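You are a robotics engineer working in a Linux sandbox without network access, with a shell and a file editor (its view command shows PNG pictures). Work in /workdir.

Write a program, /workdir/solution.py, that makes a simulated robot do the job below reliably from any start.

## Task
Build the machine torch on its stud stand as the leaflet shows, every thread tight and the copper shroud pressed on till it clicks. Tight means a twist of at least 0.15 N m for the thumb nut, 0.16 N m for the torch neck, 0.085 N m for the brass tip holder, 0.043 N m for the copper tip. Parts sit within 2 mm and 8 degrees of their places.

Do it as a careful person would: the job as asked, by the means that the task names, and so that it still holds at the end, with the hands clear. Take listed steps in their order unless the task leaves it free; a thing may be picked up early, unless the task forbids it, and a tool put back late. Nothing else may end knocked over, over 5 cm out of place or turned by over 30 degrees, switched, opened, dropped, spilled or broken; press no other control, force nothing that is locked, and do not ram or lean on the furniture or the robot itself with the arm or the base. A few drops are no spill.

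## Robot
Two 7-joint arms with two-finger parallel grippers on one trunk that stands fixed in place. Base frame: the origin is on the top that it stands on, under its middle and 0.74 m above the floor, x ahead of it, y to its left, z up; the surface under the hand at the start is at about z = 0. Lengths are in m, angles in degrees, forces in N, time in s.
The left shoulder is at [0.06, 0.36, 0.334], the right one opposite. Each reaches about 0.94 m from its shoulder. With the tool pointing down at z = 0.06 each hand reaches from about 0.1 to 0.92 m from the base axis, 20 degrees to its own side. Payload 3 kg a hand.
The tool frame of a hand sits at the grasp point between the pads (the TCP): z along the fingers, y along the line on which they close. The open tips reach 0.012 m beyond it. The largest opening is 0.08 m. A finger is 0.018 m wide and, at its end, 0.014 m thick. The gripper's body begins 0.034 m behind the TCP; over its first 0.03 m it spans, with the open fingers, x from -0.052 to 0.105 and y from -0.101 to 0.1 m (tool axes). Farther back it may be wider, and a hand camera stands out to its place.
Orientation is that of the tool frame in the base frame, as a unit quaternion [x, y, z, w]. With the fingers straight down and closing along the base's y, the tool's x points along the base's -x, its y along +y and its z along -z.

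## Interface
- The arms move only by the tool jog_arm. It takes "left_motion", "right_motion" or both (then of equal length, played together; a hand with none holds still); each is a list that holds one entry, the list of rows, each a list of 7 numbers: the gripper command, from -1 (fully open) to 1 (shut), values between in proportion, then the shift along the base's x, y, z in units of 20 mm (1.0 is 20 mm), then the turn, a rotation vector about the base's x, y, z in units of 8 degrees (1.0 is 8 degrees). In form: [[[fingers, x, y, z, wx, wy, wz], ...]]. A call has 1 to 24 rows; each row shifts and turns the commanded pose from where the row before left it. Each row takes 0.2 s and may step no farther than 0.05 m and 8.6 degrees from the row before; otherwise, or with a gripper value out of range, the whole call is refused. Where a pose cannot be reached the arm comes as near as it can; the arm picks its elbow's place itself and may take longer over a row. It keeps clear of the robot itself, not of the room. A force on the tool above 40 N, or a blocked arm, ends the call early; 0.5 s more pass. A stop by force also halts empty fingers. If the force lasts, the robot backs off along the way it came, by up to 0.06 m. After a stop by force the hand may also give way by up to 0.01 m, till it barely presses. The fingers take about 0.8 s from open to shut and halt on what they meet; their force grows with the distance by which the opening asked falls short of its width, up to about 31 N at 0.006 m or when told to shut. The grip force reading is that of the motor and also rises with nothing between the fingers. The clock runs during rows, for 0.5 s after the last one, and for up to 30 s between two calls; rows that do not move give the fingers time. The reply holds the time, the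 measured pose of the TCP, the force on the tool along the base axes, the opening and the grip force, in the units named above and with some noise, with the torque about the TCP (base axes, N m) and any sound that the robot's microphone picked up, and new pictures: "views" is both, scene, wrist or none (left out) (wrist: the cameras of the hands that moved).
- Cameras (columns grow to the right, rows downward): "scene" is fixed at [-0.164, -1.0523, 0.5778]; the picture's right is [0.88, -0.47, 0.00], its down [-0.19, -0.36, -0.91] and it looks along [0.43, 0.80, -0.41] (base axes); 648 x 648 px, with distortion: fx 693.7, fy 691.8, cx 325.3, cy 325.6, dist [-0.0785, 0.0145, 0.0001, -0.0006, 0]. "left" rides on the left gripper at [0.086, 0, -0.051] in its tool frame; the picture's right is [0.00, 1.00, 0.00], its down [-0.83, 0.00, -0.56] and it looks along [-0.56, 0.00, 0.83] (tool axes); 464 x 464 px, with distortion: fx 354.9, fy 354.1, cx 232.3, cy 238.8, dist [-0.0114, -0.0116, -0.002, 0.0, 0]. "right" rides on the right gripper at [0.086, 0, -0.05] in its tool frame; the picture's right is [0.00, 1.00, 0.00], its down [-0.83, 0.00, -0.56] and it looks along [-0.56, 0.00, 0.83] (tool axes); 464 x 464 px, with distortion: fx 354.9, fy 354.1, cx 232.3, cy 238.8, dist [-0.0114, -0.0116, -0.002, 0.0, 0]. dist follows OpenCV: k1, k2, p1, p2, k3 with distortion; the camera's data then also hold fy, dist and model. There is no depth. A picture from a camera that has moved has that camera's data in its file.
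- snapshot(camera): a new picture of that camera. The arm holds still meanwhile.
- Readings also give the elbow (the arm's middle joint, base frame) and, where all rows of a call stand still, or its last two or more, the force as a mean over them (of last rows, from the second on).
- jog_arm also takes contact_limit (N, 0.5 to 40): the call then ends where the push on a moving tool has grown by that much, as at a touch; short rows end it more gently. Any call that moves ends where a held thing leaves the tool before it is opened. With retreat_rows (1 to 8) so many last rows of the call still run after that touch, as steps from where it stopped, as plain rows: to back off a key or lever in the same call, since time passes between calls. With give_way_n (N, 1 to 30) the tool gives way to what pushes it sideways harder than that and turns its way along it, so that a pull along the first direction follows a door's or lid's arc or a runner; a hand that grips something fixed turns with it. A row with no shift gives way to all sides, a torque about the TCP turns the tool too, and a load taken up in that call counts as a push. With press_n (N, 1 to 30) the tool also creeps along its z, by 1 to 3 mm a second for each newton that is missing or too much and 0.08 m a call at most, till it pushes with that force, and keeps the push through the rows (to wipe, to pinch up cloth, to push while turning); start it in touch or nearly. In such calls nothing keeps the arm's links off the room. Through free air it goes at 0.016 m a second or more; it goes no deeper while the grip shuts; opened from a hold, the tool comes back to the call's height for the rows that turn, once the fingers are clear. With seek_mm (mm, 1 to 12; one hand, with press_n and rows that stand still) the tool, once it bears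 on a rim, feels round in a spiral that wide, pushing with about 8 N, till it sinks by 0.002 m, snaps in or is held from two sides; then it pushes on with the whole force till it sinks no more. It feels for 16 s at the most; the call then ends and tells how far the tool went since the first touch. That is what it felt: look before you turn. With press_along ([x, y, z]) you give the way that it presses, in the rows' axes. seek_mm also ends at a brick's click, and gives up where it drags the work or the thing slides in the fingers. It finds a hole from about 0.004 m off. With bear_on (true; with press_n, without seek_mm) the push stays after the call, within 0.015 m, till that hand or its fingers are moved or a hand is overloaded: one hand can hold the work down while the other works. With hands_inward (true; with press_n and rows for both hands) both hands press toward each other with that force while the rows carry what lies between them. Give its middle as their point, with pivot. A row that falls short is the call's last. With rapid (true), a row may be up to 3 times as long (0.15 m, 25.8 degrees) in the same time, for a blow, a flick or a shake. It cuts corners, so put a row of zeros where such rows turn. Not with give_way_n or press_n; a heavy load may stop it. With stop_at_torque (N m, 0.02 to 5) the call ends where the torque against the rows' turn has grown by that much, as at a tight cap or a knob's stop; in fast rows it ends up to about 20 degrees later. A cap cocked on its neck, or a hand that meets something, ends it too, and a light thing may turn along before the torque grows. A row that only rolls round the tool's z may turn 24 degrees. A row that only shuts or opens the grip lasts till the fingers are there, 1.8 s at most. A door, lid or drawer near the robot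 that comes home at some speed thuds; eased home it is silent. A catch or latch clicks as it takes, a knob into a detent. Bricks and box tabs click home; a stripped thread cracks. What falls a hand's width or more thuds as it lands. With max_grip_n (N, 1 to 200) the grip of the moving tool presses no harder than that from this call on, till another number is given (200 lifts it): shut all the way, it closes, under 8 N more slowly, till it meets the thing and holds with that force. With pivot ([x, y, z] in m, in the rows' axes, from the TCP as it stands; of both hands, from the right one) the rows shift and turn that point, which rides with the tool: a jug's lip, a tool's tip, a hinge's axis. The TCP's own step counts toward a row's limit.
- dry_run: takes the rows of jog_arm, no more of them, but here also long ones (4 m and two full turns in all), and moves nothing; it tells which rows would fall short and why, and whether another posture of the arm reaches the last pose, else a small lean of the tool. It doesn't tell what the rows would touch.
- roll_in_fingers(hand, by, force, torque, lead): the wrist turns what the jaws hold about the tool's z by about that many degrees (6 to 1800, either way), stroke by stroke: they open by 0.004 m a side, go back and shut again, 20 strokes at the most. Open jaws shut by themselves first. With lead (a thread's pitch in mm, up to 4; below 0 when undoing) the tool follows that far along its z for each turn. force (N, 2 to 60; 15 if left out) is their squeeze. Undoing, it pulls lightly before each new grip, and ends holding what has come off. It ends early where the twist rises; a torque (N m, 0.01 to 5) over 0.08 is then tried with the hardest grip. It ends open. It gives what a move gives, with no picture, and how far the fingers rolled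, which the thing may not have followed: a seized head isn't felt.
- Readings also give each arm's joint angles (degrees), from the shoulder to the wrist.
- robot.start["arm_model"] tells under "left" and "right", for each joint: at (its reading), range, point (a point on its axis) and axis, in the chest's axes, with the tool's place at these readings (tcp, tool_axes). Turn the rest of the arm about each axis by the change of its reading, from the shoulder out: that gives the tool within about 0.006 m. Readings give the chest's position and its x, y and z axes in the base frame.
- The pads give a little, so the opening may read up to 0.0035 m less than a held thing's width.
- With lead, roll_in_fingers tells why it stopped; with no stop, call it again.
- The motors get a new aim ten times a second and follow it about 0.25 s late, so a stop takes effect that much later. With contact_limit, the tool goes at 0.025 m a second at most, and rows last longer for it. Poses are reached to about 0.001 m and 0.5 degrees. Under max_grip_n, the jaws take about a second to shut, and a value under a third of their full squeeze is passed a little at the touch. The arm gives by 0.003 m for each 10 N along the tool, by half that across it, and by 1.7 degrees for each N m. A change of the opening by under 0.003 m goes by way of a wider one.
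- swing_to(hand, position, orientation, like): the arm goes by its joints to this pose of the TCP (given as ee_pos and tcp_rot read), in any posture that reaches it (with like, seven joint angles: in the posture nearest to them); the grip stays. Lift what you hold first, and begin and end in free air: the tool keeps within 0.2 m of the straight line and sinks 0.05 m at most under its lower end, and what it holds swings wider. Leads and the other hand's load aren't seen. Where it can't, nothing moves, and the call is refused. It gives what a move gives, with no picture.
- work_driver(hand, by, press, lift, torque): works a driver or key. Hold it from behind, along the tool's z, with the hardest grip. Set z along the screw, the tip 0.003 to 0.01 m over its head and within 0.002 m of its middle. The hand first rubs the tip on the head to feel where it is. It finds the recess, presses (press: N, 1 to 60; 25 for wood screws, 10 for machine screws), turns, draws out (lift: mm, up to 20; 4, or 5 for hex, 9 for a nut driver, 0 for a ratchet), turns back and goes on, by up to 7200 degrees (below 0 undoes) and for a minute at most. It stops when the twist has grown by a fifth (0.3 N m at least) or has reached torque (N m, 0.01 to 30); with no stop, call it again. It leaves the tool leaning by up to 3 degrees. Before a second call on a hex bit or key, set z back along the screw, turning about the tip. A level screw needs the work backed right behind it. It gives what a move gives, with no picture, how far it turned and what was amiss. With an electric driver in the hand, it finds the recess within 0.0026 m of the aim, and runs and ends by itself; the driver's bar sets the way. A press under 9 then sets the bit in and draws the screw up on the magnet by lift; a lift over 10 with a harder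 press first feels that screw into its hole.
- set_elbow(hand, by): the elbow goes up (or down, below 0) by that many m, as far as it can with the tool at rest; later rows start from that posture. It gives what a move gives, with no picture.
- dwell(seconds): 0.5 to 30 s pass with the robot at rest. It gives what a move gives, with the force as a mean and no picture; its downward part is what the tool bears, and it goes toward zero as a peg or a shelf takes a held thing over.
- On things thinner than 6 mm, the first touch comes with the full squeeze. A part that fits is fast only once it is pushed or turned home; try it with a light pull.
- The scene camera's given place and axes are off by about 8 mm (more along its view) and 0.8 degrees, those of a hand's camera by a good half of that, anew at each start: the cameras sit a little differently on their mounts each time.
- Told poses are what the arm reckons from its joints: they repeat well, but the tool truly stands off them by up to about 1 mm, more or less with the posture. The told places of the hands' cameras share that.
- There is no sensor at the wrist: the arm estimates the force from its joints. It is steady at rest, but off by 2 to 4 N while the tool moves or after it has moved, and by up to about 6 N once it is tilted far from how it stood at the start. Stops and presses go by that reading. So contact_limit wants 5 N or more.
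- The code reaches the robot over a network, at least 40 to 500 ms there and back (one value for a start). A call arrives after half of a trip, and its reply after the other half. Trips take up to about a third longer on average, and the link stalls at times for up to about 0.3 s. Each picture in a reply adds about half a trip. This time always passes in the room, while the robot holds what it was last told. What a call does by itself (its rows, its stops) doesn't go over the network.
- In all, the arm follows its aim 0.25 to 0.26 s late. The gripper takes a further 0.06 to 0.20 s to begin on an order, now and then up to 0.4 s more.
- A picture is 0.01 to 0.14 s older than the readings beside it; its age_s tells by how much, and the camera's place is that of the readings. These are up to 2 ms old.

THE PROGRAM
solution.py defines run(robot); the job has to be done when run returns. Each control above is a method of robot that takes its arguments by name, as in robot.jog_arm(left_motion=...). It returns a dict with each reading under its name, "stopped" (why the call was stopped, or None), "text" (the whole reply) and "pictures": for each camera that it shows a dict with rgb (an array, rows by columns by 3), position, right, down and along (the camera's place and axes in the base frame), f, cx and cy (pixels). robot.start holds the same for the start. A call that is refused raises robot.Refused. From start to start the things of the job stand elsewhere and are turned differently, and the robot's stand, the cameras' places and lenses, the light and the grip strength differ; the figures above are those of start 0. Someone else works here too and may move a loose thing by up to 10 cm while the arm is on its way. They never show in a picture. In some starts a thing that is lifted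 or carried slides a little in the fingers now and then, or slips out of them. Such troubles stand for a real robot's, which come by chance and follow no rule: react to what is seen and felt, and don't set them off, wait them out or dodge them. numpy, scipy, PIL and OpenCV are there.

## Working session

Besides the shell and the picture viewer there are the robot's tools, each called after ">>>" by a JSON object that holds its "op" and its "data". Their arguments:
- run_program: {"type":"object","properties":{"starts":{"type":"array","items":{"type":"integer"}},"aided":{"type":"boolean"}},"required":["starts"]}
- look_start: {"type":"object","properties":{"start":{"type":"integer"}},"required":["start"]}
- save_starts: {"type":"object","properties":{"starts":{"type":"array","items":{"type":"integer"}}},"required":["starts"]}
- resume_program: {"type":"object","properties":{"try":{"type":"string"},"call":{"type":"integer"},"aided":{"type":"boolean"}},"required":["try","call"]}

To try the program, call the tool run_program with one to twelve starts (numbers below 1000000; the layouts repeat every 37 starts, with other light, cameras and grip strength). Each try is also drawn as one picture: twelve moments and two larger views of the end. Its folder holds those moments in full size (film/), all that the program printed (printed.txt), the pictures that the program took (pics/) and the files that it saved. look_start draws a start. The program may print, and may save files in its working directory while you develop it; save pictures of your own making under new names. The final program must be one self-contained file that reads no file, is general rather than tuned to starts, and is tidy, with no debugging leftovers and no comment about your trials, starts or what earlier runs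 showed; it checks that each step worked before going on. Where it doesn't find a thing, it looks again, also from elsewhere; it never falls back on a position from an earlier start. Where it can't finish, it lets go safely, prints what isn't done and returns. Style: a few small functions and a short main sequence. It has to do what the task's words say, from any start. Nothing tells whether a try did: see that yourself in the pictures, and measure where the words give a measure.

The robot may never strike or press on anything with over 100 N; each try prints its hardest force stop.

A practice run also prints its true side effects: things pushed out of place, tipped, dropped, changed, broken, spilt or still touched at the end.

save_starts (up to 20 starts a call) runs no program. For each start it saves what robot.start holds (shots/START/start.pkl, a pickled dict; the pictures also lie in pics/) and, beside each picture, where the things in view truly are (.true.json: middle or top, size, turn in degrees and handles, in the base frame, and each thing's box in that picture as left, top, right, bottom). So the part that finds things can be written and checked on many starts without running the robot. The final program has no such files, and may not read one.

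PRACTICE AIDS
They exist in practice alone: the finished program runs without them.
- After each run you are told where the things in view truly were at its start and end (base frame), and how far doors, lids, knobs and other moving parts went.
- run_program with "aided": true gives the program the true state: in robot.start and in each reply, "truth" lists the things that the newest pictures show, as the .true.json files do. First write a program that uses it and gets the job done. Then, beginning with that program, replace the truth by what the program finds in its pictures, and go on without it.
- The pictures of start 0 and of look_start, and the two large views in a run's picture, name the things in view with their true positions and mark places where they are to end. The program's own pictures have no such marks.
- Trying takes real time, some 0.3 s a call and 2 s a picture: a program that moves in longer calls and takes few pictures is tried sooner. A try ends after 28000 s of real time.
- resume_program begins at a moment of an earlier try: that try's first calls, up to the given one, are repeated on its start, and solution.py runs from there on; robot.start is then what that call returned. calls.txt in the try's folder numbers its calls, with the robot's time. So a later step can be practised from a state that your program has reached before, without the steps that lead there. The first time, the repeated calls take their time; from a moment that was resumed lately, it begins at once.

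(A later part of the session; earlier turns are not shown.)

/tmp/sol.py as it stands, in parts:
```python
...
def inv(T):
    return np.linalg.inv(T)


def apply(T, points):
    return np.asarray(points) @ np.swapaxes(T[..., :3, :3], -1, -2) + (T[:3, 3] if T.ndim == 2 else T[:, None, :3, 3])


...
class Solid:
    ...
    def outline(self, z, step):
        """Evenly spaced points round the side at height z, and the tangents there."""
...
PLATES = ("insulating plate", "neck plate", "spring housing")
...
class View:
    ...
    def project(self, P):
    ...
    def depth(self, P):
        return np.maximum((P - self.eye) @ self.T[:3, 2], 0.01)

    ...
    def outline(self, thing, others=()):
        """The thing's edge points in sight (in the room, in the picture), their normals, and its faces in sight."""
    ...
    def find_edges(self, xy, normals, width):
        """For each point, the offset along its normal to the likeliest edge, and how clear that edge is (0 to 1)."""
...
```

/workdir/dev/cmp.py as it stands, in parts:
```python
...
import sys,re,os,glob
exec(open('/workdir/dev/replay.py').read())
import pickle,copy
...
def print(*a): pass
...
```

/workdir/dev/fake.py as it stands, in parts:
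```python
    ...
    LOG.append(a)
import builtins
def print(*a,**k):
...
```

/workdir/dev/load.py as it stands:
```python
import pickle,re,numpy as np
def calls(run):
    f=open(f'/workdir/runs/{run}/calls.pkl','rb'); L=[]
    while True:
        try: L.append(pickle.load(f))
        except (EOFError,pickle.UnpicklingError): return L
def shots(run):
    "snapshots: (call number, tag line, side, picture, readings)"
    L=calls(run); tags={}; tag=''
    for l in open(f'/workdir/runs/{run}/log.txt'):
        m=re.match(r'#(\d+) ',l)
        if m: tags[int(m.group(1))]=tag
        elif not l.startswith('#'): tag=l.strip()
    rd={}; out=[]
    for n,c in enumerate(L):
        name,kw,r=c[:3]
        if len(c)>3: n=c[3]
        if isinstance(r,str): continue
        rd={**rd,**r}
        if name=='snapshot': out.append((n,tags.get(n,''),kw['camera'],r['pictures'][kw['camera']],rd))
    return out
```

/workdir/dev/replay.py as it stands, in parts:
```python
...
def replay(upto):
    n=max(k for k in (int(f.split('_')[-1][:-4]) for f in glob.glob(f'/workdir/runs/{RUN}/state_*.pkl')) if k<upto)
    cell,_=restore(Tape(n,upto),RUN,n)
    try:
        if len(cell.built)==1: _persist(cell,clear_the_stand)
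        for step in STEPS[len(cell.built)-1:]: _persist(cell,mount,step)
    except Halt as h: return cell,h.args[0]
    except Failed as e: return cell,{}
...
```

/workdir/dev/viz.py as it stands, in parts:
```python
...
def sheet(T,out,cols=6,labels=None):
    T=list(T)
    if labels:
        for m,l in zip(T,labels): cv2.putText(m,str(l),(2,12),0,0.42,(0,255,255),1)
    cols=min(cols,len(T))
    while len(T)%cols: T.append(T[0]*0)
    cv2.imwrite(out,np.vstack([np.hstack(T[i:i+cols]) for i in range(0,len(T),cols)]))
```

```bash
cd /workdir; cat > /tmp/ev2.py <<'E'
import pickle,glob,numpy as np,cv2
R=[r for f in sorted(glob.glob('/tmp/cmp_028_start*.pkl')) for r in pickle.load(open(f,'rb'))]
crops=[]
for r in R:
    if r['fn'] in('candidates',): continue
    low = r['last']<0.27 or (r['fn']=='refresh' and r['new']<0.34)
    if low or np.linalg.norm(r['d'])>1.0:
        print(r['run'][-2:],r['n'],r['fn'],r['kind'],'old %.2f new %.2f last %.2f neg %.2f'%(r['old'],r['new'],r['last'],r['neg']),r['d'].round(1),'eo %.1f en %.1f'%(r['eo'],r['en']), '' if r['crop'] is None else 'c%d'%len(crops))
        if r['crop'] is not None: crops.append(r['crop'])
pickle.dump(crops,open('/tmp/crops.pkl','wb'))
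print(len(crops),[c.shape for c in crops[:3]])
E
python3 /tmp/ev2.py; cat dev/viz.py
```

```text
40 99 refresh thumb nut old 0.43 new 0.30 last 0.30 neg 0.00 [ 0.  0. -0.] eo 2.9 en 2.9 
40 122 check_grip insulating plate old 0.31 new 0.09 last 0.09 neg 0.04 [ 0.   0.  -0.1] eo 0.8 en 0.7 c0
40 131 check_grip insulating plate old 0.36 new 0.15 last 0.15 neg 0.04 [-0.3  0.   1. ] eo 0.2 en 1.1 c1
40 134 check_grip insulating plate old 0.38 new 0.17 last 0.17 neg 0.04 [-0.  0. -0.] eo 1.3 en 1.3 c2
40 134 aim stand old 0.46 new 0.34 last 0.22 neg 0.02 [-0.  -0.  -0.1] eo 99.0 en 99.0 c3
40 213 check_grip die spring old 0.33 new 0.47 last 0.47 neg 0.03 [ 0.1 -0.   2.9] eo 1.5 en 2.3 
40 801 come_down neck plate old 0.29 new 0.35 last 0.34 neg 0.03 [2.  0.5 2.4] eo 0.7 en 3.5 
42 99 refresh brass tip holder old 0.41 new 0.25 last 0.25 neg 0.00 [0.2 0.2 0.1] eo 0.6 en 0.6 c4
42 304 check_grip die spring old 0.45 new 0.52 last 0.52 neg 0.07 [ -0.  -0. -10.] eo 1.1 en 9.2 
42 400 refresh neck plate old 0.34 new 0.33 last 0.33 neg 0.00 [-0.  0.  0.] eo 1.8 en 1.8 
42 416 check_grip neck plate old 0.32 new 0.40 last 0.40 neg 0.15 [ 0.2 -0.4 -1. ] eo 0.9 en 2.0 
42 457 check_grip thumb nut old 0.18 new 0.30 last 0.30 neg 0.21 [0.4 0.  1.4] eo 2.8 en 1.7 
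42 650 aim neck plate old 0.23 new 0.34 last 0.26 neg 0.06 [-0. -0. -0.] eo 1.6 en 1.6 
43 143 refresh thumb nut old 0.44 new 0.32 last 0.32 neg 0.00 [ 0.4 -0.5 -0.2] eo 1.1 en 1.5 
43 251 check_grip die spring old 0.29 new 0.37 last 0.37 neg 0.03 [-0.6  1.  -2.1] eo 2.4 en 1.9 
43 263 check_grip die spring old 0.29 new 0.25 last 0.25 neg 0.02 [-0.  -0.1 -0. ] eo 1.1 en 1.2 c5
43 367 refresh die spring old 0.36 new 0.29 last 0.29 neg 0.00 [ 9.4 -4.8  6.8] eo 7.3 en 13.2 
43 386 home_in die spring old 0.28 new 0.22 last 0.19 neg 0.26 [-0.1 -0.  -0.1] eo 7.4 en 7.4 c6
43 404 home_in die spring old 0.42 new 0.21 last 0.36 neg 0.04 [ 0.2  0.6 -1. ] eo 5.2 en 6.2 
43 406 home_in die spring old 0.38 new 0.19 last 0.17 neg 0.28 [-0.4  0.7 -0.7] eo 5.6 en 6.5 c7
43 436 home_in die spring old 0.57 new 0.41 last 0.56 neg 0.47 [-1.   0.3  0.5] eo 2.2 en 1.3 
43 1249 check_grip copper tip old 0.29 new 0.33 last 0.44 neg 0.19 [ 0.1 -0.   1.3] eo 0.7 en 1.7 
43 1396 aim torch neck old 0.05 new 0.06 last 0.00 neg 0.00 [-0.  0.  0.] eo 1.6 en 1.6 c8
43 1399 aim torch neck old 0.04 new 0.04 last 0.04 neg 0.09 [-0.  0.  0.] eo 1.8 en 1.8 c9
44 139 refresh die spring old 0.00 new 0.00 last 0.00 neg 0.00 [-1.3  1.2 -1.9] eo 8.2 en 9.9 
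44 155 check_grip insulating plate old 0.36 new 0.19 last 0.19 neg 0.03 [0. 0. 0.] eo 1.0 en 1.0 c10
44 163 check_grip insulating plate old 0.21 new 0.12 last 0.12 neg 0.05 [-1.   0.   0.9] eo 2.2 en 3.2 c11
44 166 aim stand old 0.48 new 0.34 last 0.23 neg 0.02 [ 0. -0. -0.] eo 99.0 en 99.0 c12
44 265 check_placed die spring old 0.62 new 0.70 last 0.70 neg 0.41 [-0.  -0.   1.4] eo 1.3 en 2.3 
44 311 check_placed die spring old 0.67 new 0.50 last 0.42 neg 0.35 [ 0.8 -1.2  0.2] eo 1.5 en 1.9 
44 316 refresh die spring old 0.59 new 0.49 last 0.49 neg 0.00 [ 0.1 -0.  -1.4] eo 0.9 en 1.1 
44 321 refresh die spring old 0.36 new 0.30 last 0.30 neg 0.00 [-0.4  0.6 -1.3] eo 11.8 en 10.7 
44 329 home_in die spring old 0.14 new 0.16 last 0.13 neg 0.04 [-0.1  0.  -0.2] eo 10.1 en 9.8 c13
44 339 refresh die spring old 0.37 new 0.29 last 0.29 neg 0.00 [ 0.3 -5.2  0.5] eo 12.3 en 12.5 
44 386 home_in die spring old 0.61 new 0.64 last 0.67 neg 0.59 [-0.1  0.2  1.3] eo 0.4 en 1.4 
44 388 home_in die spring old 0.60 new 0.58 last 0.59 neg 0.54 [0.  0.1 1.3] eo 0.5 en 1.1 
44 422 refresh die spring old 0.71 new 0.65 last 0.65 neg 0.00 [ 0.1  0.1 -1.8] eo 1.2 en 1.4 
44 578 home_in die spring old 0.32 new 0.34 last 0.02 neg 0.02 [ 0.1 -0.  -0.1] eo 82.2 en 82.2 c14
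44 584 refresh die spring old 0.00 new 0.00 last 0.00 neg 0.00 [-0.3 -0.2  0. ] eo 82.2 en 81.8 
44 765 check_grip thumb nut old 0.12 new 0.19 last 0.19 neg 0.12 [0.5 1.5 9.6] eo 10.7 en 1.1 c15
44 824 check_grip thumb nut old 0.00 new 0.21 last 0.21 neg 0.14 [ 0.  -0.2 -0.1] eo 1.5 en 1.5 c16
44 999 aim neck plate old 0.25 new 0.37 last 0.21 neg 0.05 [0. 0. 0.] eo 1.3 en 1.3 c17
44 1357 refresh copper tip old 0.38 new 0.33 last 0.33 neg 0.00 [-0.  0.  0.] eo 0.7 en 0.7 
44 1744 aim torch neck old 0.00 new 0.00 last 0.00 neg 0.01 [0. 0. 0.] eo 2.1 en 2.1 c18
44 1747 check_grip copper shroud old 0.30 new 0.25 last 0.25 neg 0.09 [-0.  -0.   4.2] eo 5.0 en 6.6 c19
44 1747 aim torch neck old 0.00 new 0.00 last 0.00 neg 0.00 [0. 0. 0.] eo 2.1 en 2.1 c20
44 1767 aim torch neck old 0.00 new 0.00 last 0.00 neg 0.00 [0. 0. 0.] eo 2.1 en 2.1 c21
44 1770 aim torch neck old 0.00 new 0.00 last 0.00 neg 0.01 [0. 0. 0.] eo 2.1 en 2.1 c22
44 1790 aim torch neck old 0.00 new 0.00 last 0.00 neg 0.00 [0. 0. 0.] eo 2.1 en 2.1 c23
44 1793 aim torch neck old 0.00 new 0.00 last 0.00 neg 0.00 [0. 0. 0.] eo 2.1 en 2.1 c24
44 1848 aim torch neck old 0.02 new 0.02 last 0.00 neg 0.06 [-0.1 -0.  -0. ] eo 2.2 en 2.2 c25
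44 1851 aim torch neck old 0.01 new 0.01 last 0.00 neg 0.00 [-0.1 -0.  -0.1] eo 1.4 en 1.5 c26
45 182 check_grip insulating plate old 0.32 new 0.21 last 0.21 neg 0.03 [0. 0. 0.] eo 1.6 en 1.6 c27
45 190 check_grip insulating plate old 0.42 new 0.21 last 0.21 neg 0.05 [-0.  -0.   0.1] eo 1.8 en 1.7 c28
45 193 check_grip insulating plate old 0.41 new 0.19 last 0.19 neg 0.04 [ 0.  -0.   0.1] eo 1.6 en 1.6 c29
45 462 check_grip neck plate old 0.32 new 0.31 last 0.31 neg 0.12 [0.1 0.  1.8] eo 1.5 en 1.4 
45 468 check_grip neck plate old 0.28 new 0.24 last 0.24 neg 0.07 [ 0.  0. -0.] eo 1.9 en 1.9 c30
45 549 wind_back thumb nut old 0.20 new 0.26 last 0.26 neg 0.15 [ 0.  -0.  -0.1] eo 0.9 en 1.0 
45 666 refresh thumb nut old 0.37 new 0.33 last 0.33 neg 0.00 [ 0.  -0.1  0. ] eo 0.8 en 0.9 
45 831 wind_back thumb nut old 0.28 new 0.27 last 0.27 neg 0.13 [-0.  0. -0.] eo 1.0 en 1.0 
45 861 wind_back thumb nut old 0.25 new 0.24 last 0.24 neg 0.11 [-0.   0.  -0.1] eo 0.9 en 0.9 c31
45 905 refresh thumb nut old 0.31 new 0.03 last 0.03 neg 0.00 [-6.8 -5.7  0.9] eo 94.9 en 93.8 
45 913 home_in thumb nut old 0.12 new 0.03 last 0.02 neg 0.02 [-0.2 -0.  -0.1] eo 93.5 en 93.6 c32
45 917 refresh thumb nut old 0.22 new 0.04 last 0.04 neg 0.00 [-0.3  8.  -2.4] eo 85.6 en 92.2 
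51 428 check_grip thumb nut old 0.50 new 0.50 last 0.50 neg 0.16 [-0.7  0.7  0.1] eo 0.6 en 1.4 
51 582 home_in thumb nut old 0.34 new 0.43 last 0.24 neg 0.15 [-0.1  0.  -0.1] eo 1.5 en 1.5 c33
51 594 home_in thumb nut old 0.33 new 0.41 last 0.26 neg 0.02 [-0.1  0.  -0.1] eo 1.8 en 1.7 
51 606 home_in thumb nut old 0.34 new 0.44 last 0.26 neg 0.09 [ 0. -0.  0.] eo 1.3 en 1.2 
51 618 home_in thumb nut old 0.34 new 0.42 last 0.26 neg 0.01 [-0. -0. -0.] eo 1.5 en 1.5 
51 642 home_in thumb nut old 0.33 new 0.45 last 0.27 neg 0.02 [-0. -0. -0.] eo 2.0 en 2.0 
51 654 home_in thumb nut old 0.33 new 0.41 last 0.25 neg 0.04 [-0. -0. -0.] eo 1.4 en 1.4 
70 115 home_in insulating plate old 0.49 new 0.26 last 0.23 neg 0.02 [ 0. -0.  0.] eo 1.9 en 1.9 c34
70 117 home_in insulating plate old 0.44 new 0.29 last 0.06 neg 0.02 [0. 0. 0.] eo 1.7 en 1.8 c35
70 131 home_in insulating plate old 0.56 new 0.29 last 0.25 neg 0.02 [-0.  0.  0.] eo 1.7 en 1.7 c36
70 133 home_in insulating plate old 0.48 new 0.29 last 0.12 neg 0.03 [ 0. -0.  0.] eo 1.6 en 1.6 c37
70 147 check_grip insulating plate old 0.45 new 0.14 last 0.14 neg 0.03 [0. 0. 0.] eo 0.9 en 0.9 c38
70 147 aim stand old 0.34 new 0.26 last 0.20 neg 0.04 [-0.  -0.1 -0. ] eo 99.0 en 99.0 c39
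70 150 check_grip insulating plate old 0.32 new 0.20 last 0.20 neg 0.17 [0. 0. 0.] eo 1.5 en 1.5 c40
70 150 aim stand old 0.37 new 0.25 last 0.23 neg 0.03 [-0.  -0.1  0. ] eo 99.0 en 99.0 c41
70 190 aim stand old 0.34 new 0.24 last 0.26 neg 0.02 [-0.  0.  0.] eo 99.0 en 99.0 
70 285 check_grip die spring old 0.50 new 0.51 last 0.51 neg 0.39 [-0.  -0.1 -8.7] eo 1.8 en 6.9 
71 160 check_grip insulating plate old 0.38 new 0.23 last 0.23 neg 0.02 [-0.  0. -0.] eo 1.9 en 1.9 c42
71 168 check_grip insulating plate old 0.40 new 0.27 last 0.27 neg 0.03 [-0.  0.  0.] eo 1.3 en 1.3 
71 171 check_grip insulating plate old 0.35 new 0.16 last 0.16 neg 0.02 [ 0. -0. -0.] eo 1.7 en 1.7 c43
71 273 refresh thumb nut old 0.35 new 0.10 last 0.10 neg 0.00 [ 1.9 -0.3 -2.1] eo 99.0 en 99.0 
71 323 refresh torch neck old 0.20 new 0.11 last 0.11 neg 0.00 [ 0.3  0.2 -0.8] eo 9.9 en 10.6 
71 323 refresh thumb nut old 0.26 new 0.24 last 0.24 neg 0.00 [ 0.1  0.6 -0.1] eo 1.3 en 1.7 c44
71 407 refresh thumb nut old 0.17 new 0.06 last 0.06 neg 0.00 [ 0.6  2.  -1.9] eo 99.0 en 99.0 
71 432 aim stand old 0.35 new 0.24 last 0.20 neg 0.05 [-0.   0.  -0.1] eo 99.0 en 99.0 c45
71 435 aim stand old 0.42 new 0.28 last 0.24 neg 0.08 [-0.   0.1 -0.1] eo 99.0 en 99.0 c46
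71 447 refresh thumb nut old 0.25 new 0.04 last 0.04 neg 0.00 [14.   1.8 -1.6] eo 99.0 en 99.0 
71 451 refresh thumb nut old 0.34 new 0.04 last 0.04 neg 0.00 [-7.7 -2.  -2.1] eo 99.0 en 99.0 
71 459 home_in thumb nut old 0.15 new 0.05 last 0.05 neg 0.05 [ 0.1  0.  -0.1] eo 99.0 en 99.0 c47
71 463 refresh thumb nut old 0.30 new 0.04 last 0.04 neg 0.00 [2.1 2.3 2.8] eo 99.0 en 99.0 
71 471 home_in thumb nut old 0.33 new 0.04 last 0.05 neg 0.04 [-0.2  0.1  1.3] eo 99.0 en 99.0 c48
71 475 refresh thumb nut old 0.31 new 0.04 last 0.04 neg 0.00 [0.1 0.3 0.5] eo 99.0 en 99.0 
71 483 home_in thumb nut old 0.16 new 0.05 last 0.06 neg 0.04 [ 2.  -0.4 -1.3] eo 99.0 en 99.0 c49
71 487 refresh thumb nut old 0.31 new 0.04 last 0.04 neg 0.00 [-0.1  0.2  0.2] eo 99.0 en 99.0 
71 495 home_in thumb nut old 0.35 new 0.02 last 0.03 neg 0.05 [-0.3 -0.  -0.4] eo 99.0 en 99.0 c50
71 499 refresh thumb nut old 0.31 new 0.05 last 0.05 neg 0.00 [2.8 0.2 0.4] eo 99.0 en 99.0 
71 507 home_in thumb nut old 0.19 new 0.04 last 0.03 neg 0.09 [-0.3  0.   0.2] eo 99.0 en 99.0 c51
71 511 refresh thumb nut old 0.29 new 0.04 last 0.04 neg 0.00 [-0.2  0.3 -0.4] eo 99.0 en 99.0 
71 515 refresh thumb nut old 0.28 new 0.07 last 0.07 neg 0.00 [-1.1 -5.4 -0.5] eo 99.0 en 99.0 
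52 [(160, 160, 3), (160, 160, 3), (160, 160, 3)]
def draw(view,things,z=3,box=None,gamma=0.8):
    im=np.clip(view.rgb/view.arm.white*0.55,0,1)**gamma*255
    if box is None: box=(0,0,view.size,view.size)
    x0,y0,x1,y1=[int(v) for v in box]
    M=np.array([[z,0,-x0*z+(z-1)/2],[0,z,-y0*z+(z-1)/2]],float)
    im=np.ascontiguousarray(cv2.warpAffine(im,M,(int((x1-x0)*z),int((y1-y0)*z)),flags=cv2.INTER_CUBIC).clip(0,255).astype('uint8')[:,:,::-1])
    for t in things:
        P,xy,n=view.outline(t)[:3]
        for p in xy@M[:,:2].T+M[:,2]: cv2.circle(im,(int(p[0]*16),int(p[1]*16)),14,(0,255,0),-1,cv2.LINE_AA,4)
    return im
def crop(view,thing,px=300,others=(),half=None):
    c=view.project(thing.middle); h=half or 1.25*math.hypot(thing.shape.radius,thing.shape.height/2)*view.focal[0]/view.depth(thing.middle)+4
    h=int(h)+1; c=c.astype(int)
    return cv2.resize(draw(view,[thing,*others],px/(2*h),(c[0]-h,c[1]-h,c[0]+h,c[1]+h)),(px,px))
def sheet(T,out,cols=6,labels=None):
    T=list(T)
    if labels:
        for m,l in zip(T,labels): cv2.putText(m,str(l),(2,12),0,0.42,(0,255,255),1)
    cols=min(cols,len(T))
    while len(T)%cols: T.append(T[0]*0)
    cv2.imwrite(out,np.vstack([np.hstack(T[i:i+cols]) for i in range(0,len(T),cols)]))
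```

```bash
cd /workdir; cat > /tmp/ev3.py <<'E'
import pickle,numpy as np,cv2
exec(open('/workdir/dev/viz.py').read())
C=pickle.load(open('/tmp/crops.pkl','rb'))
idx=[0,1,2,3,4,5,10,11,15,16,17,19,20,27,29,30,31,33,34,35,37,38,39,44]
sheet([cv2.resize(C[i],(230,230)) for i in idx],'/tmp/a.png',6,idx)
E
python3 /tmp/ev3.py
```

```text
(no output)
```

View /tmp/a.png

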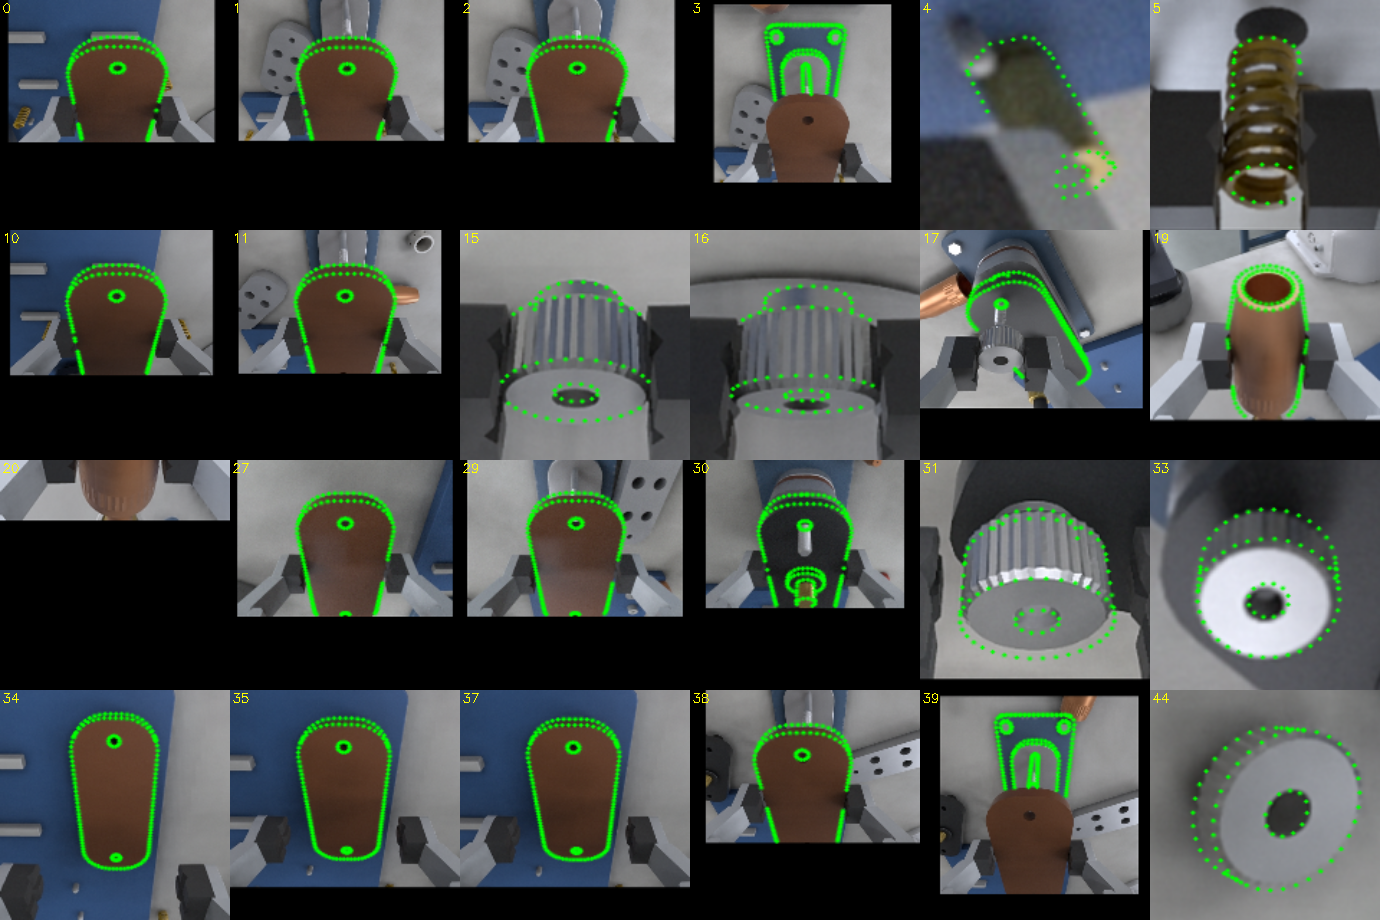

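```bash
cd /workdir; cat dev/replay.py; cat dev/data.py; python3 - <<'E'
import json,glob,collections
S=collections.defaultdict(set)
for f in glob.glob('/workdir/shots/*/pics/*scene*.true.json')+glob.glob('/workdir/shots/*/*.true.json'):
    d=json.load(open(f))
    for t in (d if isinstance(d,list) else d.get('things',[])):
        if t.get('tilt',0)<2: S[t['name']].add(tuple(t['size']))
for k,v in S.items(): print(k,sorted(v)[:6],len(v))
E
```

```text
"replay(run, upto): runs the run's own code on its recorded replies; gives the frames at that call"
import sys,pickle,time,os,glob,types; sys.path.insert(0,'/workdir/dev')
from load import *
__name__='<run_path>'
sys.modules['<run_path>']=types.ModuleType('x')
RUN=sys.argv[1]; RUN=os.path.basename(glob.glob(f'/workdir/runs/{RUN}*')[0])
_p=f'/workdir/runs/{RUN}/solution.py' if os.path.exists(f'/workdir/runs/{RUN}/solution.py') and not os.environ.get('NEW') else '/tmp/sol.py'
exec(compile(open(_p).read(),_p,'exec'))
exec(open('/workdir/dev/viz.py').read())
class Halt(BaseException): pass
CALLS={c[3]:c for c in calls(RUN)}
REF={}
_n=0
for l in open(f'/workdir/runs/{RUN}/log.txt'):
    m=re.match(r'#(\d+) ',l)
    if m: _n=int(m.group(1))
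    elif l.startswith('#- '): REF[_n]=REF.get(_n,0)+1
class Tape:
    class Refused(Exception): pass
    def __init__(s,n,upto): s.n=n; s.upto=upto; s.ref=dict(REF)
    def note(s,*a): pass
    def __getattr__(s,name):
        def call(**kw):
            if s.n>=s.upto:
                f=sys._getframe(1); F={}
                while f: F.setdefault(f.f_code.co_name,dict(f.f_locals)); f=f.f_back
                raise Halt(F)
            if s.ref.get(s.n): s.ref[s.n]-=1; raise s.Refused('x')
            s.n+=1; c=CALLS[s.n]; assert c[0]==name,(s.n,c[0],name); return c[2]
        return call
def replay(upto):
    n=max(k for k in (int(f.split('_')[-1][:-4]) for f in glob.glob(f'/workdir/runs/{RUN}/state_*.pkl')) if k<upto)
    cell,_=restore(Tape(n,upto),RUN,n)
    try:
        if len(cell.built)==1: _persist(cell,clear_the_stand)
        for step in STEPS[len(cell.built)-1:]: _persist(cell,mount,step)
    except Halt as h: return cell,h.args[0]
    except Failed as e: return cell,{}
def truth(n,kind=''):
    return [(t['name'],np.array(t['centre'])*1000) for t in CALLS[n][2].get('truth',[]) if kind in t['name']]
"survey data: cell, views, truth"
import glob,json
sys.path.insert(0,'/workdir/dev')
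import truth as _truth
def survey_data(run,tags=('SURVEY',)):
    st=sorted(glob.glob(f'/workdir/runs/{run}/state_*.pkl'),key=lambda f:int(f.split('_')[-1][:-4]))[0]
    cell,ex=restore(None,run,int(st.split('_')[-1][:-4]))
    S=[s for s in shots(run) if s[1].startswith(tags)]
    for arm in cell.arms:
        px=np.concatenate([s[3]['rgb'][:340:4,::4].reshape(-1,3) for s in S if s[2]==arm.side]).astype(float)+1
        m=np.median(px,0)
        for k in range(4):
            d=np.log(px/m); near=(np.ptp(d,axis=1)<0.3/(k+1))&(np.abs(d[:,1])<0.4); m=np.median(px[near],0)
        arm.white=m
    V=views_of(run,cell,[s[0] for s in S])
    seen={}
    for c in calls(run):
        for t in c[2].get('truth',[]): seen[(t['name'],tuple(t['centre']))]=t
    for t in _truth.things(int(run.split('start')[1])%37): seen.setdefault((t['name'],tuple(t['centre'])),t)
    return cell,list(V.values()),list(seen.values())
RUNS=[os.path.basename(r) for r in sorted(glob.glob('/workdir/runs/02[3-5]_*'))]
insulating plate [(0.122, 0.05, 0.008)] 1
die spring [(0.012, 0.012, 0.024)] 1
neck plate [(0.122, 0.05, 0.038)] 1
insulator ring [(0.02, 0.02, 0.009)] 1
gas diffuser [(0.021, 0.021, 0.02)] 1
thumb nut [(0.022, 0.022, 0.015)] 1
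torch neck [(0.029, 0.029, 0.085)] 1
brass tip holder [(0.014, 0.014, 0.024)] 1
copper tip [(0.01, 0.01, 0.029)] 1
copper shroud [(0.027, 0.027, 0.058)] 1
leaflet [(0.42, 0.193, 0.265)] 1
spring housing [(0.122, 0.05, 0.016)] 1
blue plate board [(0.262, 0.235, 0.025)] 1
blue neck board [(0.202, 0.22, 0.022)] 1
```

```bash
cd /workdir; cat > /tmp/pl.py <<'E'
import sys
sys.argv=['x',sys.argv[1],sys.argv[2]]
exec(open('/workdir/dev/replay.py').read())
def print_(*a): __import__('builtins').print(*a)
_track=track
def track(thing,views,spread,others,about=None):
    r=_track(thing,views,spread,others,about); fn=sys._getframe(1).f_code.co_name
    if r.kind in PLATES+('stand',) and not(fn=='check_grip' and spread[4]>1):
        v=views[-1]; P,xy,n=v.outline(r,others)[:3]; off,cl=v.find_edges(xy,n,5)
        L=apply(inv(r.T),P)*1000; mm=v.depth(P)/v.focal[0]*1000
        c=v.project(r.middle); out=np.sign(((xy-c)*n).sum(1))
        res=[]
        for name,m in (('y+',(L[:,1]>24.9)&(abs(L[:,0])<35)&(L[:,1]<26)),('y-',(L[:,1]<-24.9)&(abs(L[:,0])<35)&(L[:,1]>-26)),('xend',abs(L[:,0])>60)):
            for z in np.unique(L[m,2].round(1)):
                k=m&(abs(L[:,2]-z)<0.06)
                if k.sum()>2: res.append('%s z%.0f n%d %.2fmm(%.1fpx) c%.2f'%(name,z,k.sum(),np.median((off*out*mm)[k]),np.median((off*out)[k]),np.median(cl[k])))
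        print_(fn,r.kind,' | '.join(res))
    return r
def print(*a): pass
for n in sys.argv[2].split(','): replay(int(n))
E
ls runs/028_start70/state* runs/028_start40/state*|head -40 | tr '\n' ' '; python3 /tmp/pl.py 028_start70 151,191; python3 /tmp/pl.py 028_start40 135
```

```text
runs/028_start40/state_1039.pkl runs/028_start40/state_1086.pkl runs/028_start40/state_1190.pkl runs/028_start40/state_142.pkl runs/028_start40/state_183.pkl runs/028_start40/state_231.pkl runs/028_start40/state_278.pkl runs/028_start40/state_327.pkl runs/028_start40/state_366.pkl runs/028_start40/state_415.pkl runs/028_start40/state_558.pkl runs/028_start40/state_737.pkl runs/028_start40/state_886.pkl runs/028_start40/state_926.pkl runs/028_start40/state_94.pkl runs/028_start70/state_158.pkl runs/028_start70/state_197.pkl runs/028_start70/state_253.pkl runs/028_start70/state_292.pkl runs/028_start70/state_383.pkl runs/028_start70/state_433.pkl runs/028_start70/state_472.pkl runs/028_start70/state_91.pkl home_in insulating plate y+ z8 n23 -0.14mm(-0.3px) c0.98 | y- z8 n23 -0.26mm(-0.6px) c0.98 | xend z0 n8 -0.95mm(-2.4px) c0.97 | xend z8 n15 0.83mm(2.2px) c0.97
home_in insulating plate y+ z8 n23 -0.23mm(-0.6px) c0.98 | y- z8 n23 -0.59mm(-1.6px) c0.98 | xend z0 n8 -0.83mm(-2.8px) c0.97 | xend z8 n15 -1.04mm(-3.0px) c0.93
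home_in insulating plate y+ z8 n23 -0.11mm(-0.2px) c0.98 | y- z8 n23 -0.20mm(-0.4px) c0.98 | xend z0 n8 -0.90mm(-2.3px) c0.96 | xend z8 n15 -0.78mm(-1.4px) c0.96
home_in insulating plate y+ z8 n23 -0.28mm(-0.8px) c0.98 | y- z8 n23 -0.36mm(-1.0px) c0.98 | xend z0 n8 -0.76mm(-2.6px) c0.97 | xend z8 n15 -0.86mm(-2.7px) c0.93
check_grip insulating plate y+ z8 n18 -0.72mm(-2.5px) c0.98 | y- z8 n21 -0.04mm(-0.1px) c0.98 | xend z-0 n8 -0.65mm(-2.9px) c0.99 | xend z8 n8 -0.60mm(-2.9px) c0.33
check_grip insulating plate y+ z8 n17 -0.08mm(-0.3px) c0.98 | y- z8 n17 -0.03mm(-0.1px) c0.98 | xend z0 n8 0.08mm(0.4px) c0.03 | xend z8 n8 0.26mm(1.2px) c0.07
aim stand y+ z22 n7 -0.12mm(-0.2px) c0.99 | y- z22 n6 -0.39mm(-0.8px) c0.98 | xend z0 n14 -1.33mm(-3.1px) c0.84 | xend z8 n41 -0.67mm(-1.5px) c0.93 | xend z10 n4 -1.00mm(-2.4px) c0.97 | xend z11 n20 -0.99mm(-2.3px) c0.98 | xend z22 n5 -1.41mm(-3.4px) c0.98
check_grip insulating plate y+ z8 n18 -0.70mm(-2.6px) c0.98 | y- z8 n20 -0.11mm(-0.4px) c0.98 | xend z0 n8 -0.52mm(-2.3px) c0.98 | xend z8 n8 -0.60mm(-2.9px) c0.47
aim stand y+ z22 n5 -0.15mm(-0.3px) c0.99 | y- z22 n4 -0.30mm(-0.7px) c0.98 | xend z0 n14 -1.00mm(-2.5px) c0.87 | xend z8 n41 -0.27mm(-0.7px) c0.93 | xend z10 n4 -0.79mm(-2.0px) c0.97 | xend z11 n20 -0.77mm(-1.9px) c0.97 | xend z22 n5 -1.05mm(-2.7px) c0.98
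home_in spring housing y+ z16 n23 -0.35mm(-0.8px) c0.98 | y- z16 n23 -0.31mm(-0.7px) c0.95 | xend z0 n8 0.23mm(0.7px) c0.55 | xend z16 n15 -1.05mm(-3.2px) c0.98
home_in spring housing y+ z16 n23 -0.38mm(-1.1px) c0.96 | y- z16 n23 -0.47mm(-1.3px) c0.86 | xend z0 n8 0.06mm(0.2px) c0.27 | xend z16 n15 -0.97mm(-4.3px) c0.96
check_grip spring housing y+ z16 n20 -0.19mm(-0.6px) c0.95 | y- z16 n21 -0.19mm(-0.6px) c0.96 | xend z0 n8 -0.53mm(-2.8px) c0.93 | xend z16 n15 -0.43mm(-2.7px) c0.93
check_grip spring housing y+ z16 n22 -0.37mm(-1.5px) c0.97 | y- z16 n20 -0.32mm(-1.2px) c0.97 | xend z-0 n8 -0.84mm(-4.5px) c0.89 | xend z16 n15 -0.23mm(-1.0px) c0.04
aim stand xend z8 n10 -0.54mm(-1.4px) c0.91 | xend z11 n4 -0.36mm(-1.0px) c0.97
check_grip spring housing y+ z16 n22 -0.16mm(-0.6px) c0.93 | y- z16 n20 -0.13mm(-0.5px) c0.96 | xend z0 n8 -0.36mm(-1.9px) c0.98 | xend z16 n15 -0.31mm(-1.9px) c0.72
aim stand xend z8 n12 -0.65mm(-1.9px) c0.92 | xend z11 n8 -0.21mm(-0.6px) c0.96
home_in insulating plate y+ z8 n23 0.01mm(0.0px) c0.98 | y- z8 n23 0.04mm(0.1px) c0.98 | xend z-0 n8 -0.35mm(-0.9px) c0.95 | xend z8 n15 -0.38mm(-0.9px) c0.93
home_in insulating plate y+ z8 n23 0.03mm(0.1px) c0.98 | y- z8 n23 -0.25mm(-0.7px) c0.97 | xend z0 n8 -0.27mm(-1.0px) c0.96 | xend z8 n15 -0.38mm(-1.2px) c0.90
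check_grip insulating plate y+ z8 n15 -0.17mm(-0.6px) c0.99 | y- z8 n13 -0.22mm(-0.7px) c0.98 | xend z0 n8 -0.94mm(-4.4px) c0.99 | xend z8 n8 -0.40mm(-2.0px) c0.11
check_grip insulating plate y+ z8 n14 -0.05mm(-0.2px) c0.98 | y- z8 n19 -0.08mm(-0.3px) c0.97 | xend z0 n8 -1.08mm(-5.0px) c0.97 | xend z8 n8 0.16mm(0.8px) c0.08
aim stand y+ z22 n7 -0.10mm(-0.2px) c0.99 | y- z22 n7 -0.12mm(-0.2px) c0.98 | xend z0 n16 -0.56mm(-1.3px) c0.87 | xend z8 n43 -0.05mm(-0.1px) c0.89 | xend z10 n4 -0.60mm(-1.4px) c0.97 | xend z11 n20 -0.61mm(-1.5px) c0.97 | xend z22 n5 -0.74mm(-1.8px) c0.98
check_grip insulating plate y+ z8 n17 0.00mm(0.0px) c0.98 | y- z8 n21 -0.05mm(-0.2px) c0.97 | xend z0 n8 0.17mm(0.8px) c0.06 | xend z8 n8 -0.17mm(-0.9px) c0.09
aim stand y+ z22 n5 -0.20mm(-0.5px) c0.99 | y- z22 n5 -0.10mm(-0.2px) c0.98 | xend z0 n16 -0.74mm(-1.9px) c0.85 | xend z8 n43 -0.15mm(-0.4px) c0.89 | xend z10 n4 -0.65mm(-1.7px) c0.97 | xend z11 n20 -0.75mm(-2.0px) c0.97 | xend z22 n5 -0.93mm(-2.5px) c0.98
```

```bash
cd /workdir; grep -h "contact_limit': 10\|contact_limit=10" runs/028_*/log.txt | head -3; grep -h "^#[0-9]" runs/028_start44/log.txt | sed -n '1735,1760p' | cut -c1-260; grep -v "^#[0-9]" runs/028_start44/log.txt | tail -75 | cut -c1-200
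```

```text
#113 t=175.2 rt=390 jog_arm {'left_motion': '1x[0.257, -0.003, 0.156, -0.903, -0.0, 0.0, 0.007]', 'contact_limit': 10} p=[0.2954, -0.2057, 0.0375] F=[0.3, -0.3, 0.1] M=[0.27, 0.13, 0.15] g=0.0299 0.0N   
#147 t=229.6 rt=456 jog_arm {'right_motion': '1x[-0.48, -0.008, -0.003, -0.887, -0.0, 0.0, 0.002]', 'contact_limit': 10} p=[0.2367, 0.1053, 0.0409] F=[-0.6, -1.6, -1.7] M=[0.21, -0.14, 0.03] g=0.059 0.0N   
#189 t=287.6 rt=526 jog_arm {'left_motion': '1x[-0.48, 0.006, 0.167, -0.885, 0.003, 0.002, 0.001]', 'contact_limit': 10} p=[0.3223, 0.0408, 0.0392] F=[1.3, -0.1, 1.4] M=[0.17, 0.23, 0.21] g=0.0589 0.1N  {'stops so far': '1, the hardest at 40 N'} 
#1735 t=2608.3 rt=3456 swing_to right[13, 22, 62, 107, 50, 168, -13] p=[0.1264, -0.0491, 0.5574] F=[1.4, -1.6, -1.5] M=[-0.68, -0.68, -0.32] g=0.0259 26.8N  {'head pan, tilt': [4.5, 61.9]} 
#1736 t=2610.3 rt=3461 swing_to right[13, 10, 24, 109, 56, 156, 22] p=[0.2482, -0.0627, 0.528] F=[-0.5, -0.5, -3.3] M=[-0.56, -0.2, -0.39] g=0.0259 26.9N  {'head pan, tilt': [4.5, 61.9]} 
#1737 t=2612.2 rt=3467 swing_to right[14, -3, -14, 111, 62, 145, 58] p=[0.3764, -0.1957, 0.5686] F=[-1.2, 2.9, -2.6] M=[-0.03, 0.01, 0.1] g=0.0259 26.9N  {'head pan, tilt': [4.5, 61.9]} 
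#1738 t=2614.0 rt=3471 swing_to right[28, 22, -2, 123, 61, 109, 29] p=[0.3363, -0.0073, 0.2476] F=[-1.9, 2.6, -2.1] M=[-0.15, -0.19, -0.08] g=0.0259 26.9N  {'head pan, tilt': [4.5, 61.9]} 
#1739 t=2614.9 rt=3472 jog_arm {'right_motion': '1x[1.0, 0.0, 0.0, -0.0, 0.0, 0.0, 0.0]'} p=[0.3367, -0.0077, 0.248] F=[-1.9, 2.8, -2.2] M=[-0.18, -0.19, -0.06] g=0.0259 26.7N  {'head pan, tilt': [4.5, 61.9]} 
#1740 t=2617.7 rt=3478 swing_to right[28, 23, -2, 123, 61, 109, 109] p=[0.337, -0.0077, 0.2483] F=[-2.0, 2.4, -0.9] M=[-0.12, -0.07, -0.18] g=0.0259 27.2N  {'head pan, tilt': [4.5, 61.9]} 
#1741 t=None rt=3481 snapshot {'camera': 'right'}   
#1742 t=2620.7 rt=3488 swing_to right[28, 23, -2, 123, 61, 109, 29] p=[0.3366, -0.0073, 0.2481] F=[-1.8, 3.4, -2.5] M=[-0.06, -0.14, -0.06] g=0.0259 27.1N  {'head pan, tilt': [4.5, 61.9]} 
#1743 t=2621.6 rt=3489 jog_arm {'right_motion': '1x[1.0, -0.01, -0.005, 0.004, -0.026, -0.013, -0.008]'} p=[0.3366, -0.0072, 0.2479] F=[-1.8, 3.4, -2.6] M=[-0.06, -0.06, -0.08] g=0.0259 27.3N  {'head pan, tilt': [4.5, 61.9]} 
#1744 t=None rt=3491 snapshot {'camera': 'right'}   
#1745 t=2623.3 rt=3495 jog_arm {'right_motion': '2x[1.0, -1.081, 0.628, -0.004, 0.0, 0.0, -0.0]'} p=[0.2933, 0.0181, 0.248] F=[-1.4, 2.8, -1.1] M=[-0.16, -0.16, -0.15] g=0.0259 27.1N  {'head pan, tilt': [4.5, 61.9]} 
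#1746 t=2624.2 rt=3497 jog_arm {'right_motion': '1x[1.0, 0.0, 0.0, -0.795, -0.0, -0.0, 0.0]'} p=[0.2937, 0.0178, 0.2319] F=[-2.8, 2.6, -1.1] M=[-0.21, -0.08, -0.15] g=0.0259 27.4N  {'head pan, tilt': [4.5, 61.9]} 
#1747 t=None rt=3498 snapshot {'camera': 'right'}   
#1748 t=2625.9 rt=3502 jog_arm {'right_motion': '1x[1.0, 0.004, 0.006, -0.15, -0.0, -0.0, 0.0]'} p=[0.2936, 0.0179, 0.229] F=[-2.5, 2.2, -1.0] M=[-0.27, -0.12, -0.13] g=0.0259 27.6N  {'head pan, tilt': [4.5, 61.9]} 
#1749 t=2629.5 rt=3510 jog_arm {'right_motion': '24x[1.0, 0.0, 0.0, -0.117, -0.0, -0.0, -0.0]', 'contact_limit': 6} p=[0.2942, 0.018, 0.2005] F=[-1.4, 2.3, 0.3] M=[-0.28, -0.15, 0.0] g=0.0259 26.9N STOP 15 (right hand): TOUCH {'head pan, tilt': [4.5, 61.9]} 
#1750 t=2630.4 rt=3514 jog_arm {'right_motion': '1x[1, 0, 0, 0, 0, 0, 0]'} p=[0.2942, 0.018, 0.2005] F=[-1.3, 2.6, 0.2] M=[-0.27, -0.15, 0.0] g=0.0259 26.9N  {'head pan, tilt': [4.5, 61.9]} 
#1751 t=2638.7 rt=3550 jog_arm {'right_motion': '2x[1, 0, 0, 0, 0, 0, 0]', 'press_n': 8, 'seek_mm': 3, 'press_along': [0, 0, -1]} p=[0.2978, 0.0166, 0.1719] F=[-0.9, 2.0, -0.1] M=[-0.06, -0.19, -0.24] g=0.0259 26.3N STOP 2 (right hand): it sank and bears again
#1752 t=2639.5 rt=3553 jog_arm {'right_motion': '1x[1, 0, 0, 0, 0, 0, 0]'} p=[0.2978, 0.0166, 0.1719] F=[-1.1, 1.9, -0.6] M=[-0.05, -0.18, -0.26] g=0.0259 26.9N  {'head pan, tilt': [4.5, 61.9]} 
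#1753 t=None rt=3555 snapshot {'camera': 'right'}   
#1754 t=2641.3 rt=3562 jog_arm {'right_motion': '3x[1.0, 0.0, 0.0, -0.115, -0.003, 0.001, -0.003]', 'contact_limit': 12} p=[0.2978, 0.0166, 0.1719] F=[-0.9, 1.6, -0.6] M=[-0.09, -0.16, -0.24] g=0.0259 27.1N STOP 3 (right hand): TOUCH {'head pan, tilt': [4.5, 6
#1755 t=2642.2 rt=3566 jog_arm {'right_motion': '1x[1, 0, 0, 0, 0, 0, 0]'} p=[0.2978, 0.0166, 0.1719] F=[-0.7, 1.7, -0.7] M=[-0.08, -0.17, -0.25] g=0.0259 27.1N  {'head pan, tilt': [4.5, 61.9]} 
#1756 t=2647.4 rt=3590 jog_arm {'right_motion': '2x[1, 0, 0, 0, 0, 0, 0]', 'press_n': 8, 'seek_mm': 3, 'press_along': [0, 0, -1]} p=[0.2977, 0.0165, 0.1719] F=[-0.7, 2.4, -0.7] M=[-0.24, -0.08, -0.24] g=0.0259 27.2N STOP 2 (right hand): it sank and bears again
#1757 t=2648.3 rt=3595 jog_arm {'right_motion': '1x[1, 0, 0, 0, 0, 0, 0]'} p=[0.2978, 0.0164, 0.1719] F=[-0.7, 3.1, -0.8] M=[-0.24, -0.11, -0.22] g=0.0259 27.5N  {'head pan, tilt': [4.5, 61.9]} 
#1758 t=None rt=3597 snapshot {'camera': 'right'}   
#1759 t=2650.1 rt=3604 jog_arm {'right_motion': '3x[1.0, 0.002, -0.002, -0.115, -0.0, 0.0, -0.007]', 'contact_limit': 12} p=[0.2977, 0.0165, 0.1718] F=[-1.2, 2.0, -0.1] M=[-0.23, -0.13, -0.25] g=0.0259 27.2N STOP 3 (right hand): TOUCH {'head pan, tilt': [4.5, 
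#1760 t=2650.9 rt=3608 jog_arm {'right_motion': '1x[1, 0, 0, 0, 0, 0, 0]'} p=[0.2977, 0.0165, 0.1718] F=[-1.3, 2.0, -0.5] M=[-0.22, -0.15, -0.25] g=0.0259 27.3N  {'head pan, tilt': [4.5, 61.9]} 
   aim 3 0.46 [0.1 1.3 0.1] [ 0.  0. -0.]
   lower 0.3 of 3.3 [0.4 0.1]
   in place 0.94 [-0.  -0.  -0.6] 0.5 rival 0.65 [2.6 0.6 3.2] 0 <0 -0 -0 t0/0>
   home_in 0.86 0.89 [ 0.1 -0.2  0.9] [ 0. -0.  0.] <0 -0 0 t0/0>
   home_in 0.86 0.86 [ 0.1 -0.2  1. ] [ 0.  -0.   0.1] <0 -0 1 t0/0>
   come_down [  73.   -4.  -14.  147.   -2.   37. -165.] height 2.17 base 0.61 [0.2 1.  2. ]
   stroke 240 height 1.19 0.88 [  61.   -4.   -2.  147.   -0.   36. -166.] <1 -1 1 t0/0>
   stroke 240 height 0.4 0.83 [  53.   -4.    6.  147.    1.   36. -167.] <1 -1 1 t0/0>
   stroke 240 height -0.22 0.91 [  48.   -4.   11.  147.    2.   37. -168.] <0 -0 0 t0/0>
   stroke 240 height -0.73 0.89 [  44.   -4.   15.  147.    2.   36. -168.] <0 -0 1 t0/0>
   stroke 240 height -1.13 0.85 [  42.   -3.   17.  147.    1.   36. -168.] <0 -0 0 t0/0>
   stroke 232 height -1.29 0.86 [  40.   -3.   19.  147.    1.   36. -167.] <0 -0 0 t0/0>
   twist stopped in row 2 (right hand): the torque grew by the amount asked; the commanded pose is now the measured one [0.01, 0.04, -0.17]
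CHECKPOINT mount copper shroud cpu=188 1676
   refresh copper shroud True 0.71 [220.   60.4  14.6] [0.4 0.1 0.7] 90 <1 -1 1 t90/90>
PICK copper shroud right 5.2 80.0 [ 3.9  0.  32.7] 11
   home_in 0.8 0.8 [-0.2  0.3 -0.3] [ 0.   0.  -0.1] <1 -0 0 t90/90>
   home_in 0.71 0.68 [-0.6  0.2  0.2] [ 0.  0. -0.] <0 -0 1 t90/90>
   check_grip 0.62 0.64 [-0.  -0.4  1.3] [ 0.1 -0.4  1.3] 0.5  <-0 -0 0 t90/90>
MISHAP the hand finds no way to set the copper shroud down
   lower 1.3 of 0 [ 0.3 -0.4]
   refresh copper shroud True 0.69 [147.5 119.8  14.5] [-0.9  0.2 -0.4] 90 <0 -0 0 t90/90>
PICK copper shroud right 4.1 90.0 [ 4.  0. 32.] 0
   home_in 0.7 0.65 [ 0.1 -0.4 -0.2] [-0.  -0.  -0.1] <1 -1 0 t90/90>
   home_in 0.67 0.62 [ 0.1 -0.4 -0.1] [ 0.  -0.  -0.1] <1 -1 0 t90/90>
   check_grip 0.65 0.73 [-0.  -0.1  0.3] [-0.  -0.1  0.5] 0.8  <0 -0 1 t90/90>
PUT copper shroud right [ 28.  23.  -2. 123.  61. 109.  29.]
   check_grip 0.33 0.38 [1.1 0.  0. ] [3.9 0.2 0.4] 4.1  <4 -2 2 t0/0>
   aim 2 0.0 [0. 0. 0.] [0. 0. 0.]
   check_grip 0.3 0.31 [ 0.6 -0.2  0. ] [ 0.9 -0.2  0.1] 0.6  <4 -3 0 t0/0>
   aim 3 0.0 [0. 0. 0.] [0. 0. 0.]
   lower 29.7 of 55.2 [0.7 0.2]
   check_grip 0.24 0.35 [1.3 0.2 0. ] [3.7 0.6 0.5] 3.8 TURNED <4 -2 4 t4/0>
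   sought 4.9 [2.2 0.6]
   lower 4.9
   check_grip 0.28 0.35 [ 0.3 -0.1  0. ] [-0.  -0.1  0.2] 0.1 TURNED <4 -2 4 t5/0>
   sought 4.9 [1.9 0.5]
   lower 4.8
   check_grip 0.24 0.29 [1.1 0.  0. ] [0.4 0.  0.2] -0.9  <4 -2 6 t0/4>
   aim 2 0.0 [0. 0. 0.] [0. 0. 0.]
   check_grip 0.36 0.34 [0.7 0.1 0. ] [0.3 0.  0.1] -0.7  <4 -1 5 t0/4>
   aim 3 0.0 [0. 0. 0.] [0. 0. 0.]
   lower 33.1 of 55.2 [0.5 0.1]
   check_grip 0.31 0.31 [ 0.2 -0.1  0. ] [ 0.1 -0.1 -0. ] 0.4  <5 -3 4 t2/0>
   sought 4.7 [ 3.9 -0.7]
   lower 4.7
   check_grip 0.32 0.33 [ 0.2 -0.   0. ] [ 0.2 -0.  -0. ] 0.3  <5 -3 4 t2/0>
   sought 4.7 [ 3.8 -0.8]
   lower 4.8
   check_grip 0.31 0.32 [ 0.3  0.1 -0. ] [0.5 0.1 0. ] 0.5  <4 -2 4 t0/2>
   aim 2 0.0 [0. 0. 0.] [0. 0. 0.]
   check_grip 0.31 0.34 [ 0.1 -0.3 -0. ] [ 0.5 -0.2  0. ] 0.8  <4 -3 4 t0/2>
   aim 3 0.0 [0. 0. 0.] [0. 0. 0.]
   lower 30.9 of 55.2 [-0.1  0.1]
   check_grip 0.3 0.33 [ 2.3 -0.7  0. ] [ 0.9 -0.1  0.4] -4.8  <5 -3 4 t2/0>
   sought 4.8 [ 3.6 -1.5]
   lower 4.8
   check_grip 0.35 0.39 [-0.1 -0.2 -0. ] [-1.3  0.5  0.4] -5.0  <4 -4 4 t2/0>
   sought 4.7 [ 3.4 -1.7]
   lower 4.7
MISHAP the copper shroud does not go on
   lower 9.6 of 0 [ 0.3 -0. ]
   refresh copper shroud True 0.77 [148.5 132.6  13.6] [-3.8 -3.2 -9.6] 90 <1 -0 1 t90/90>
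PICK copper shroud right 4.2 80.0 [ 3.9  0.  27.7] 10
   home_in 0.64 0.59 [0.7 0.3 0.7] [-0.   0.   0.1] <1 -0 1 t90/90>
   home_in 0.62 0.5 [0.4 0.3 0.5] [ 0. -0.  0.] <1 -0 1 t90/90>
   check_grip 0.64 0.66 [-0.   0.   0.5] [-0.1 -0.   0.5] 0.5  <-0 -0 0 t90/90>
PUT copper shroud right [ 44.  46.   3.  75.  22. 136.  22.]
   check_grip 0.69 0.78 [-0.5 -0.5  0.1] [-0.5 -0.5  0.3] 0.5  <1 0 1 t0/0>
   aim 2 0.02 [ 0.2 -0.3  0.2] [0. 0. 0.]
   check_grip 0.68 0.75 [-0.5  0.1  0.1] [-0.6  0.1  0.3] 0.2  <0 0 0 t0/0>
   aim 3 0.01 [0.3 0.8 0.3] [-0.  0.  0.]
   lower 1.7 of 55.2 [0.5 0.3]
   in place 0.8 [-0.2  0.3  0.1] 0.4 rival 0.58 [-0.5  0.1 -0.3] 0 <1 -1 -0 t0/0>
END cpu=214
```

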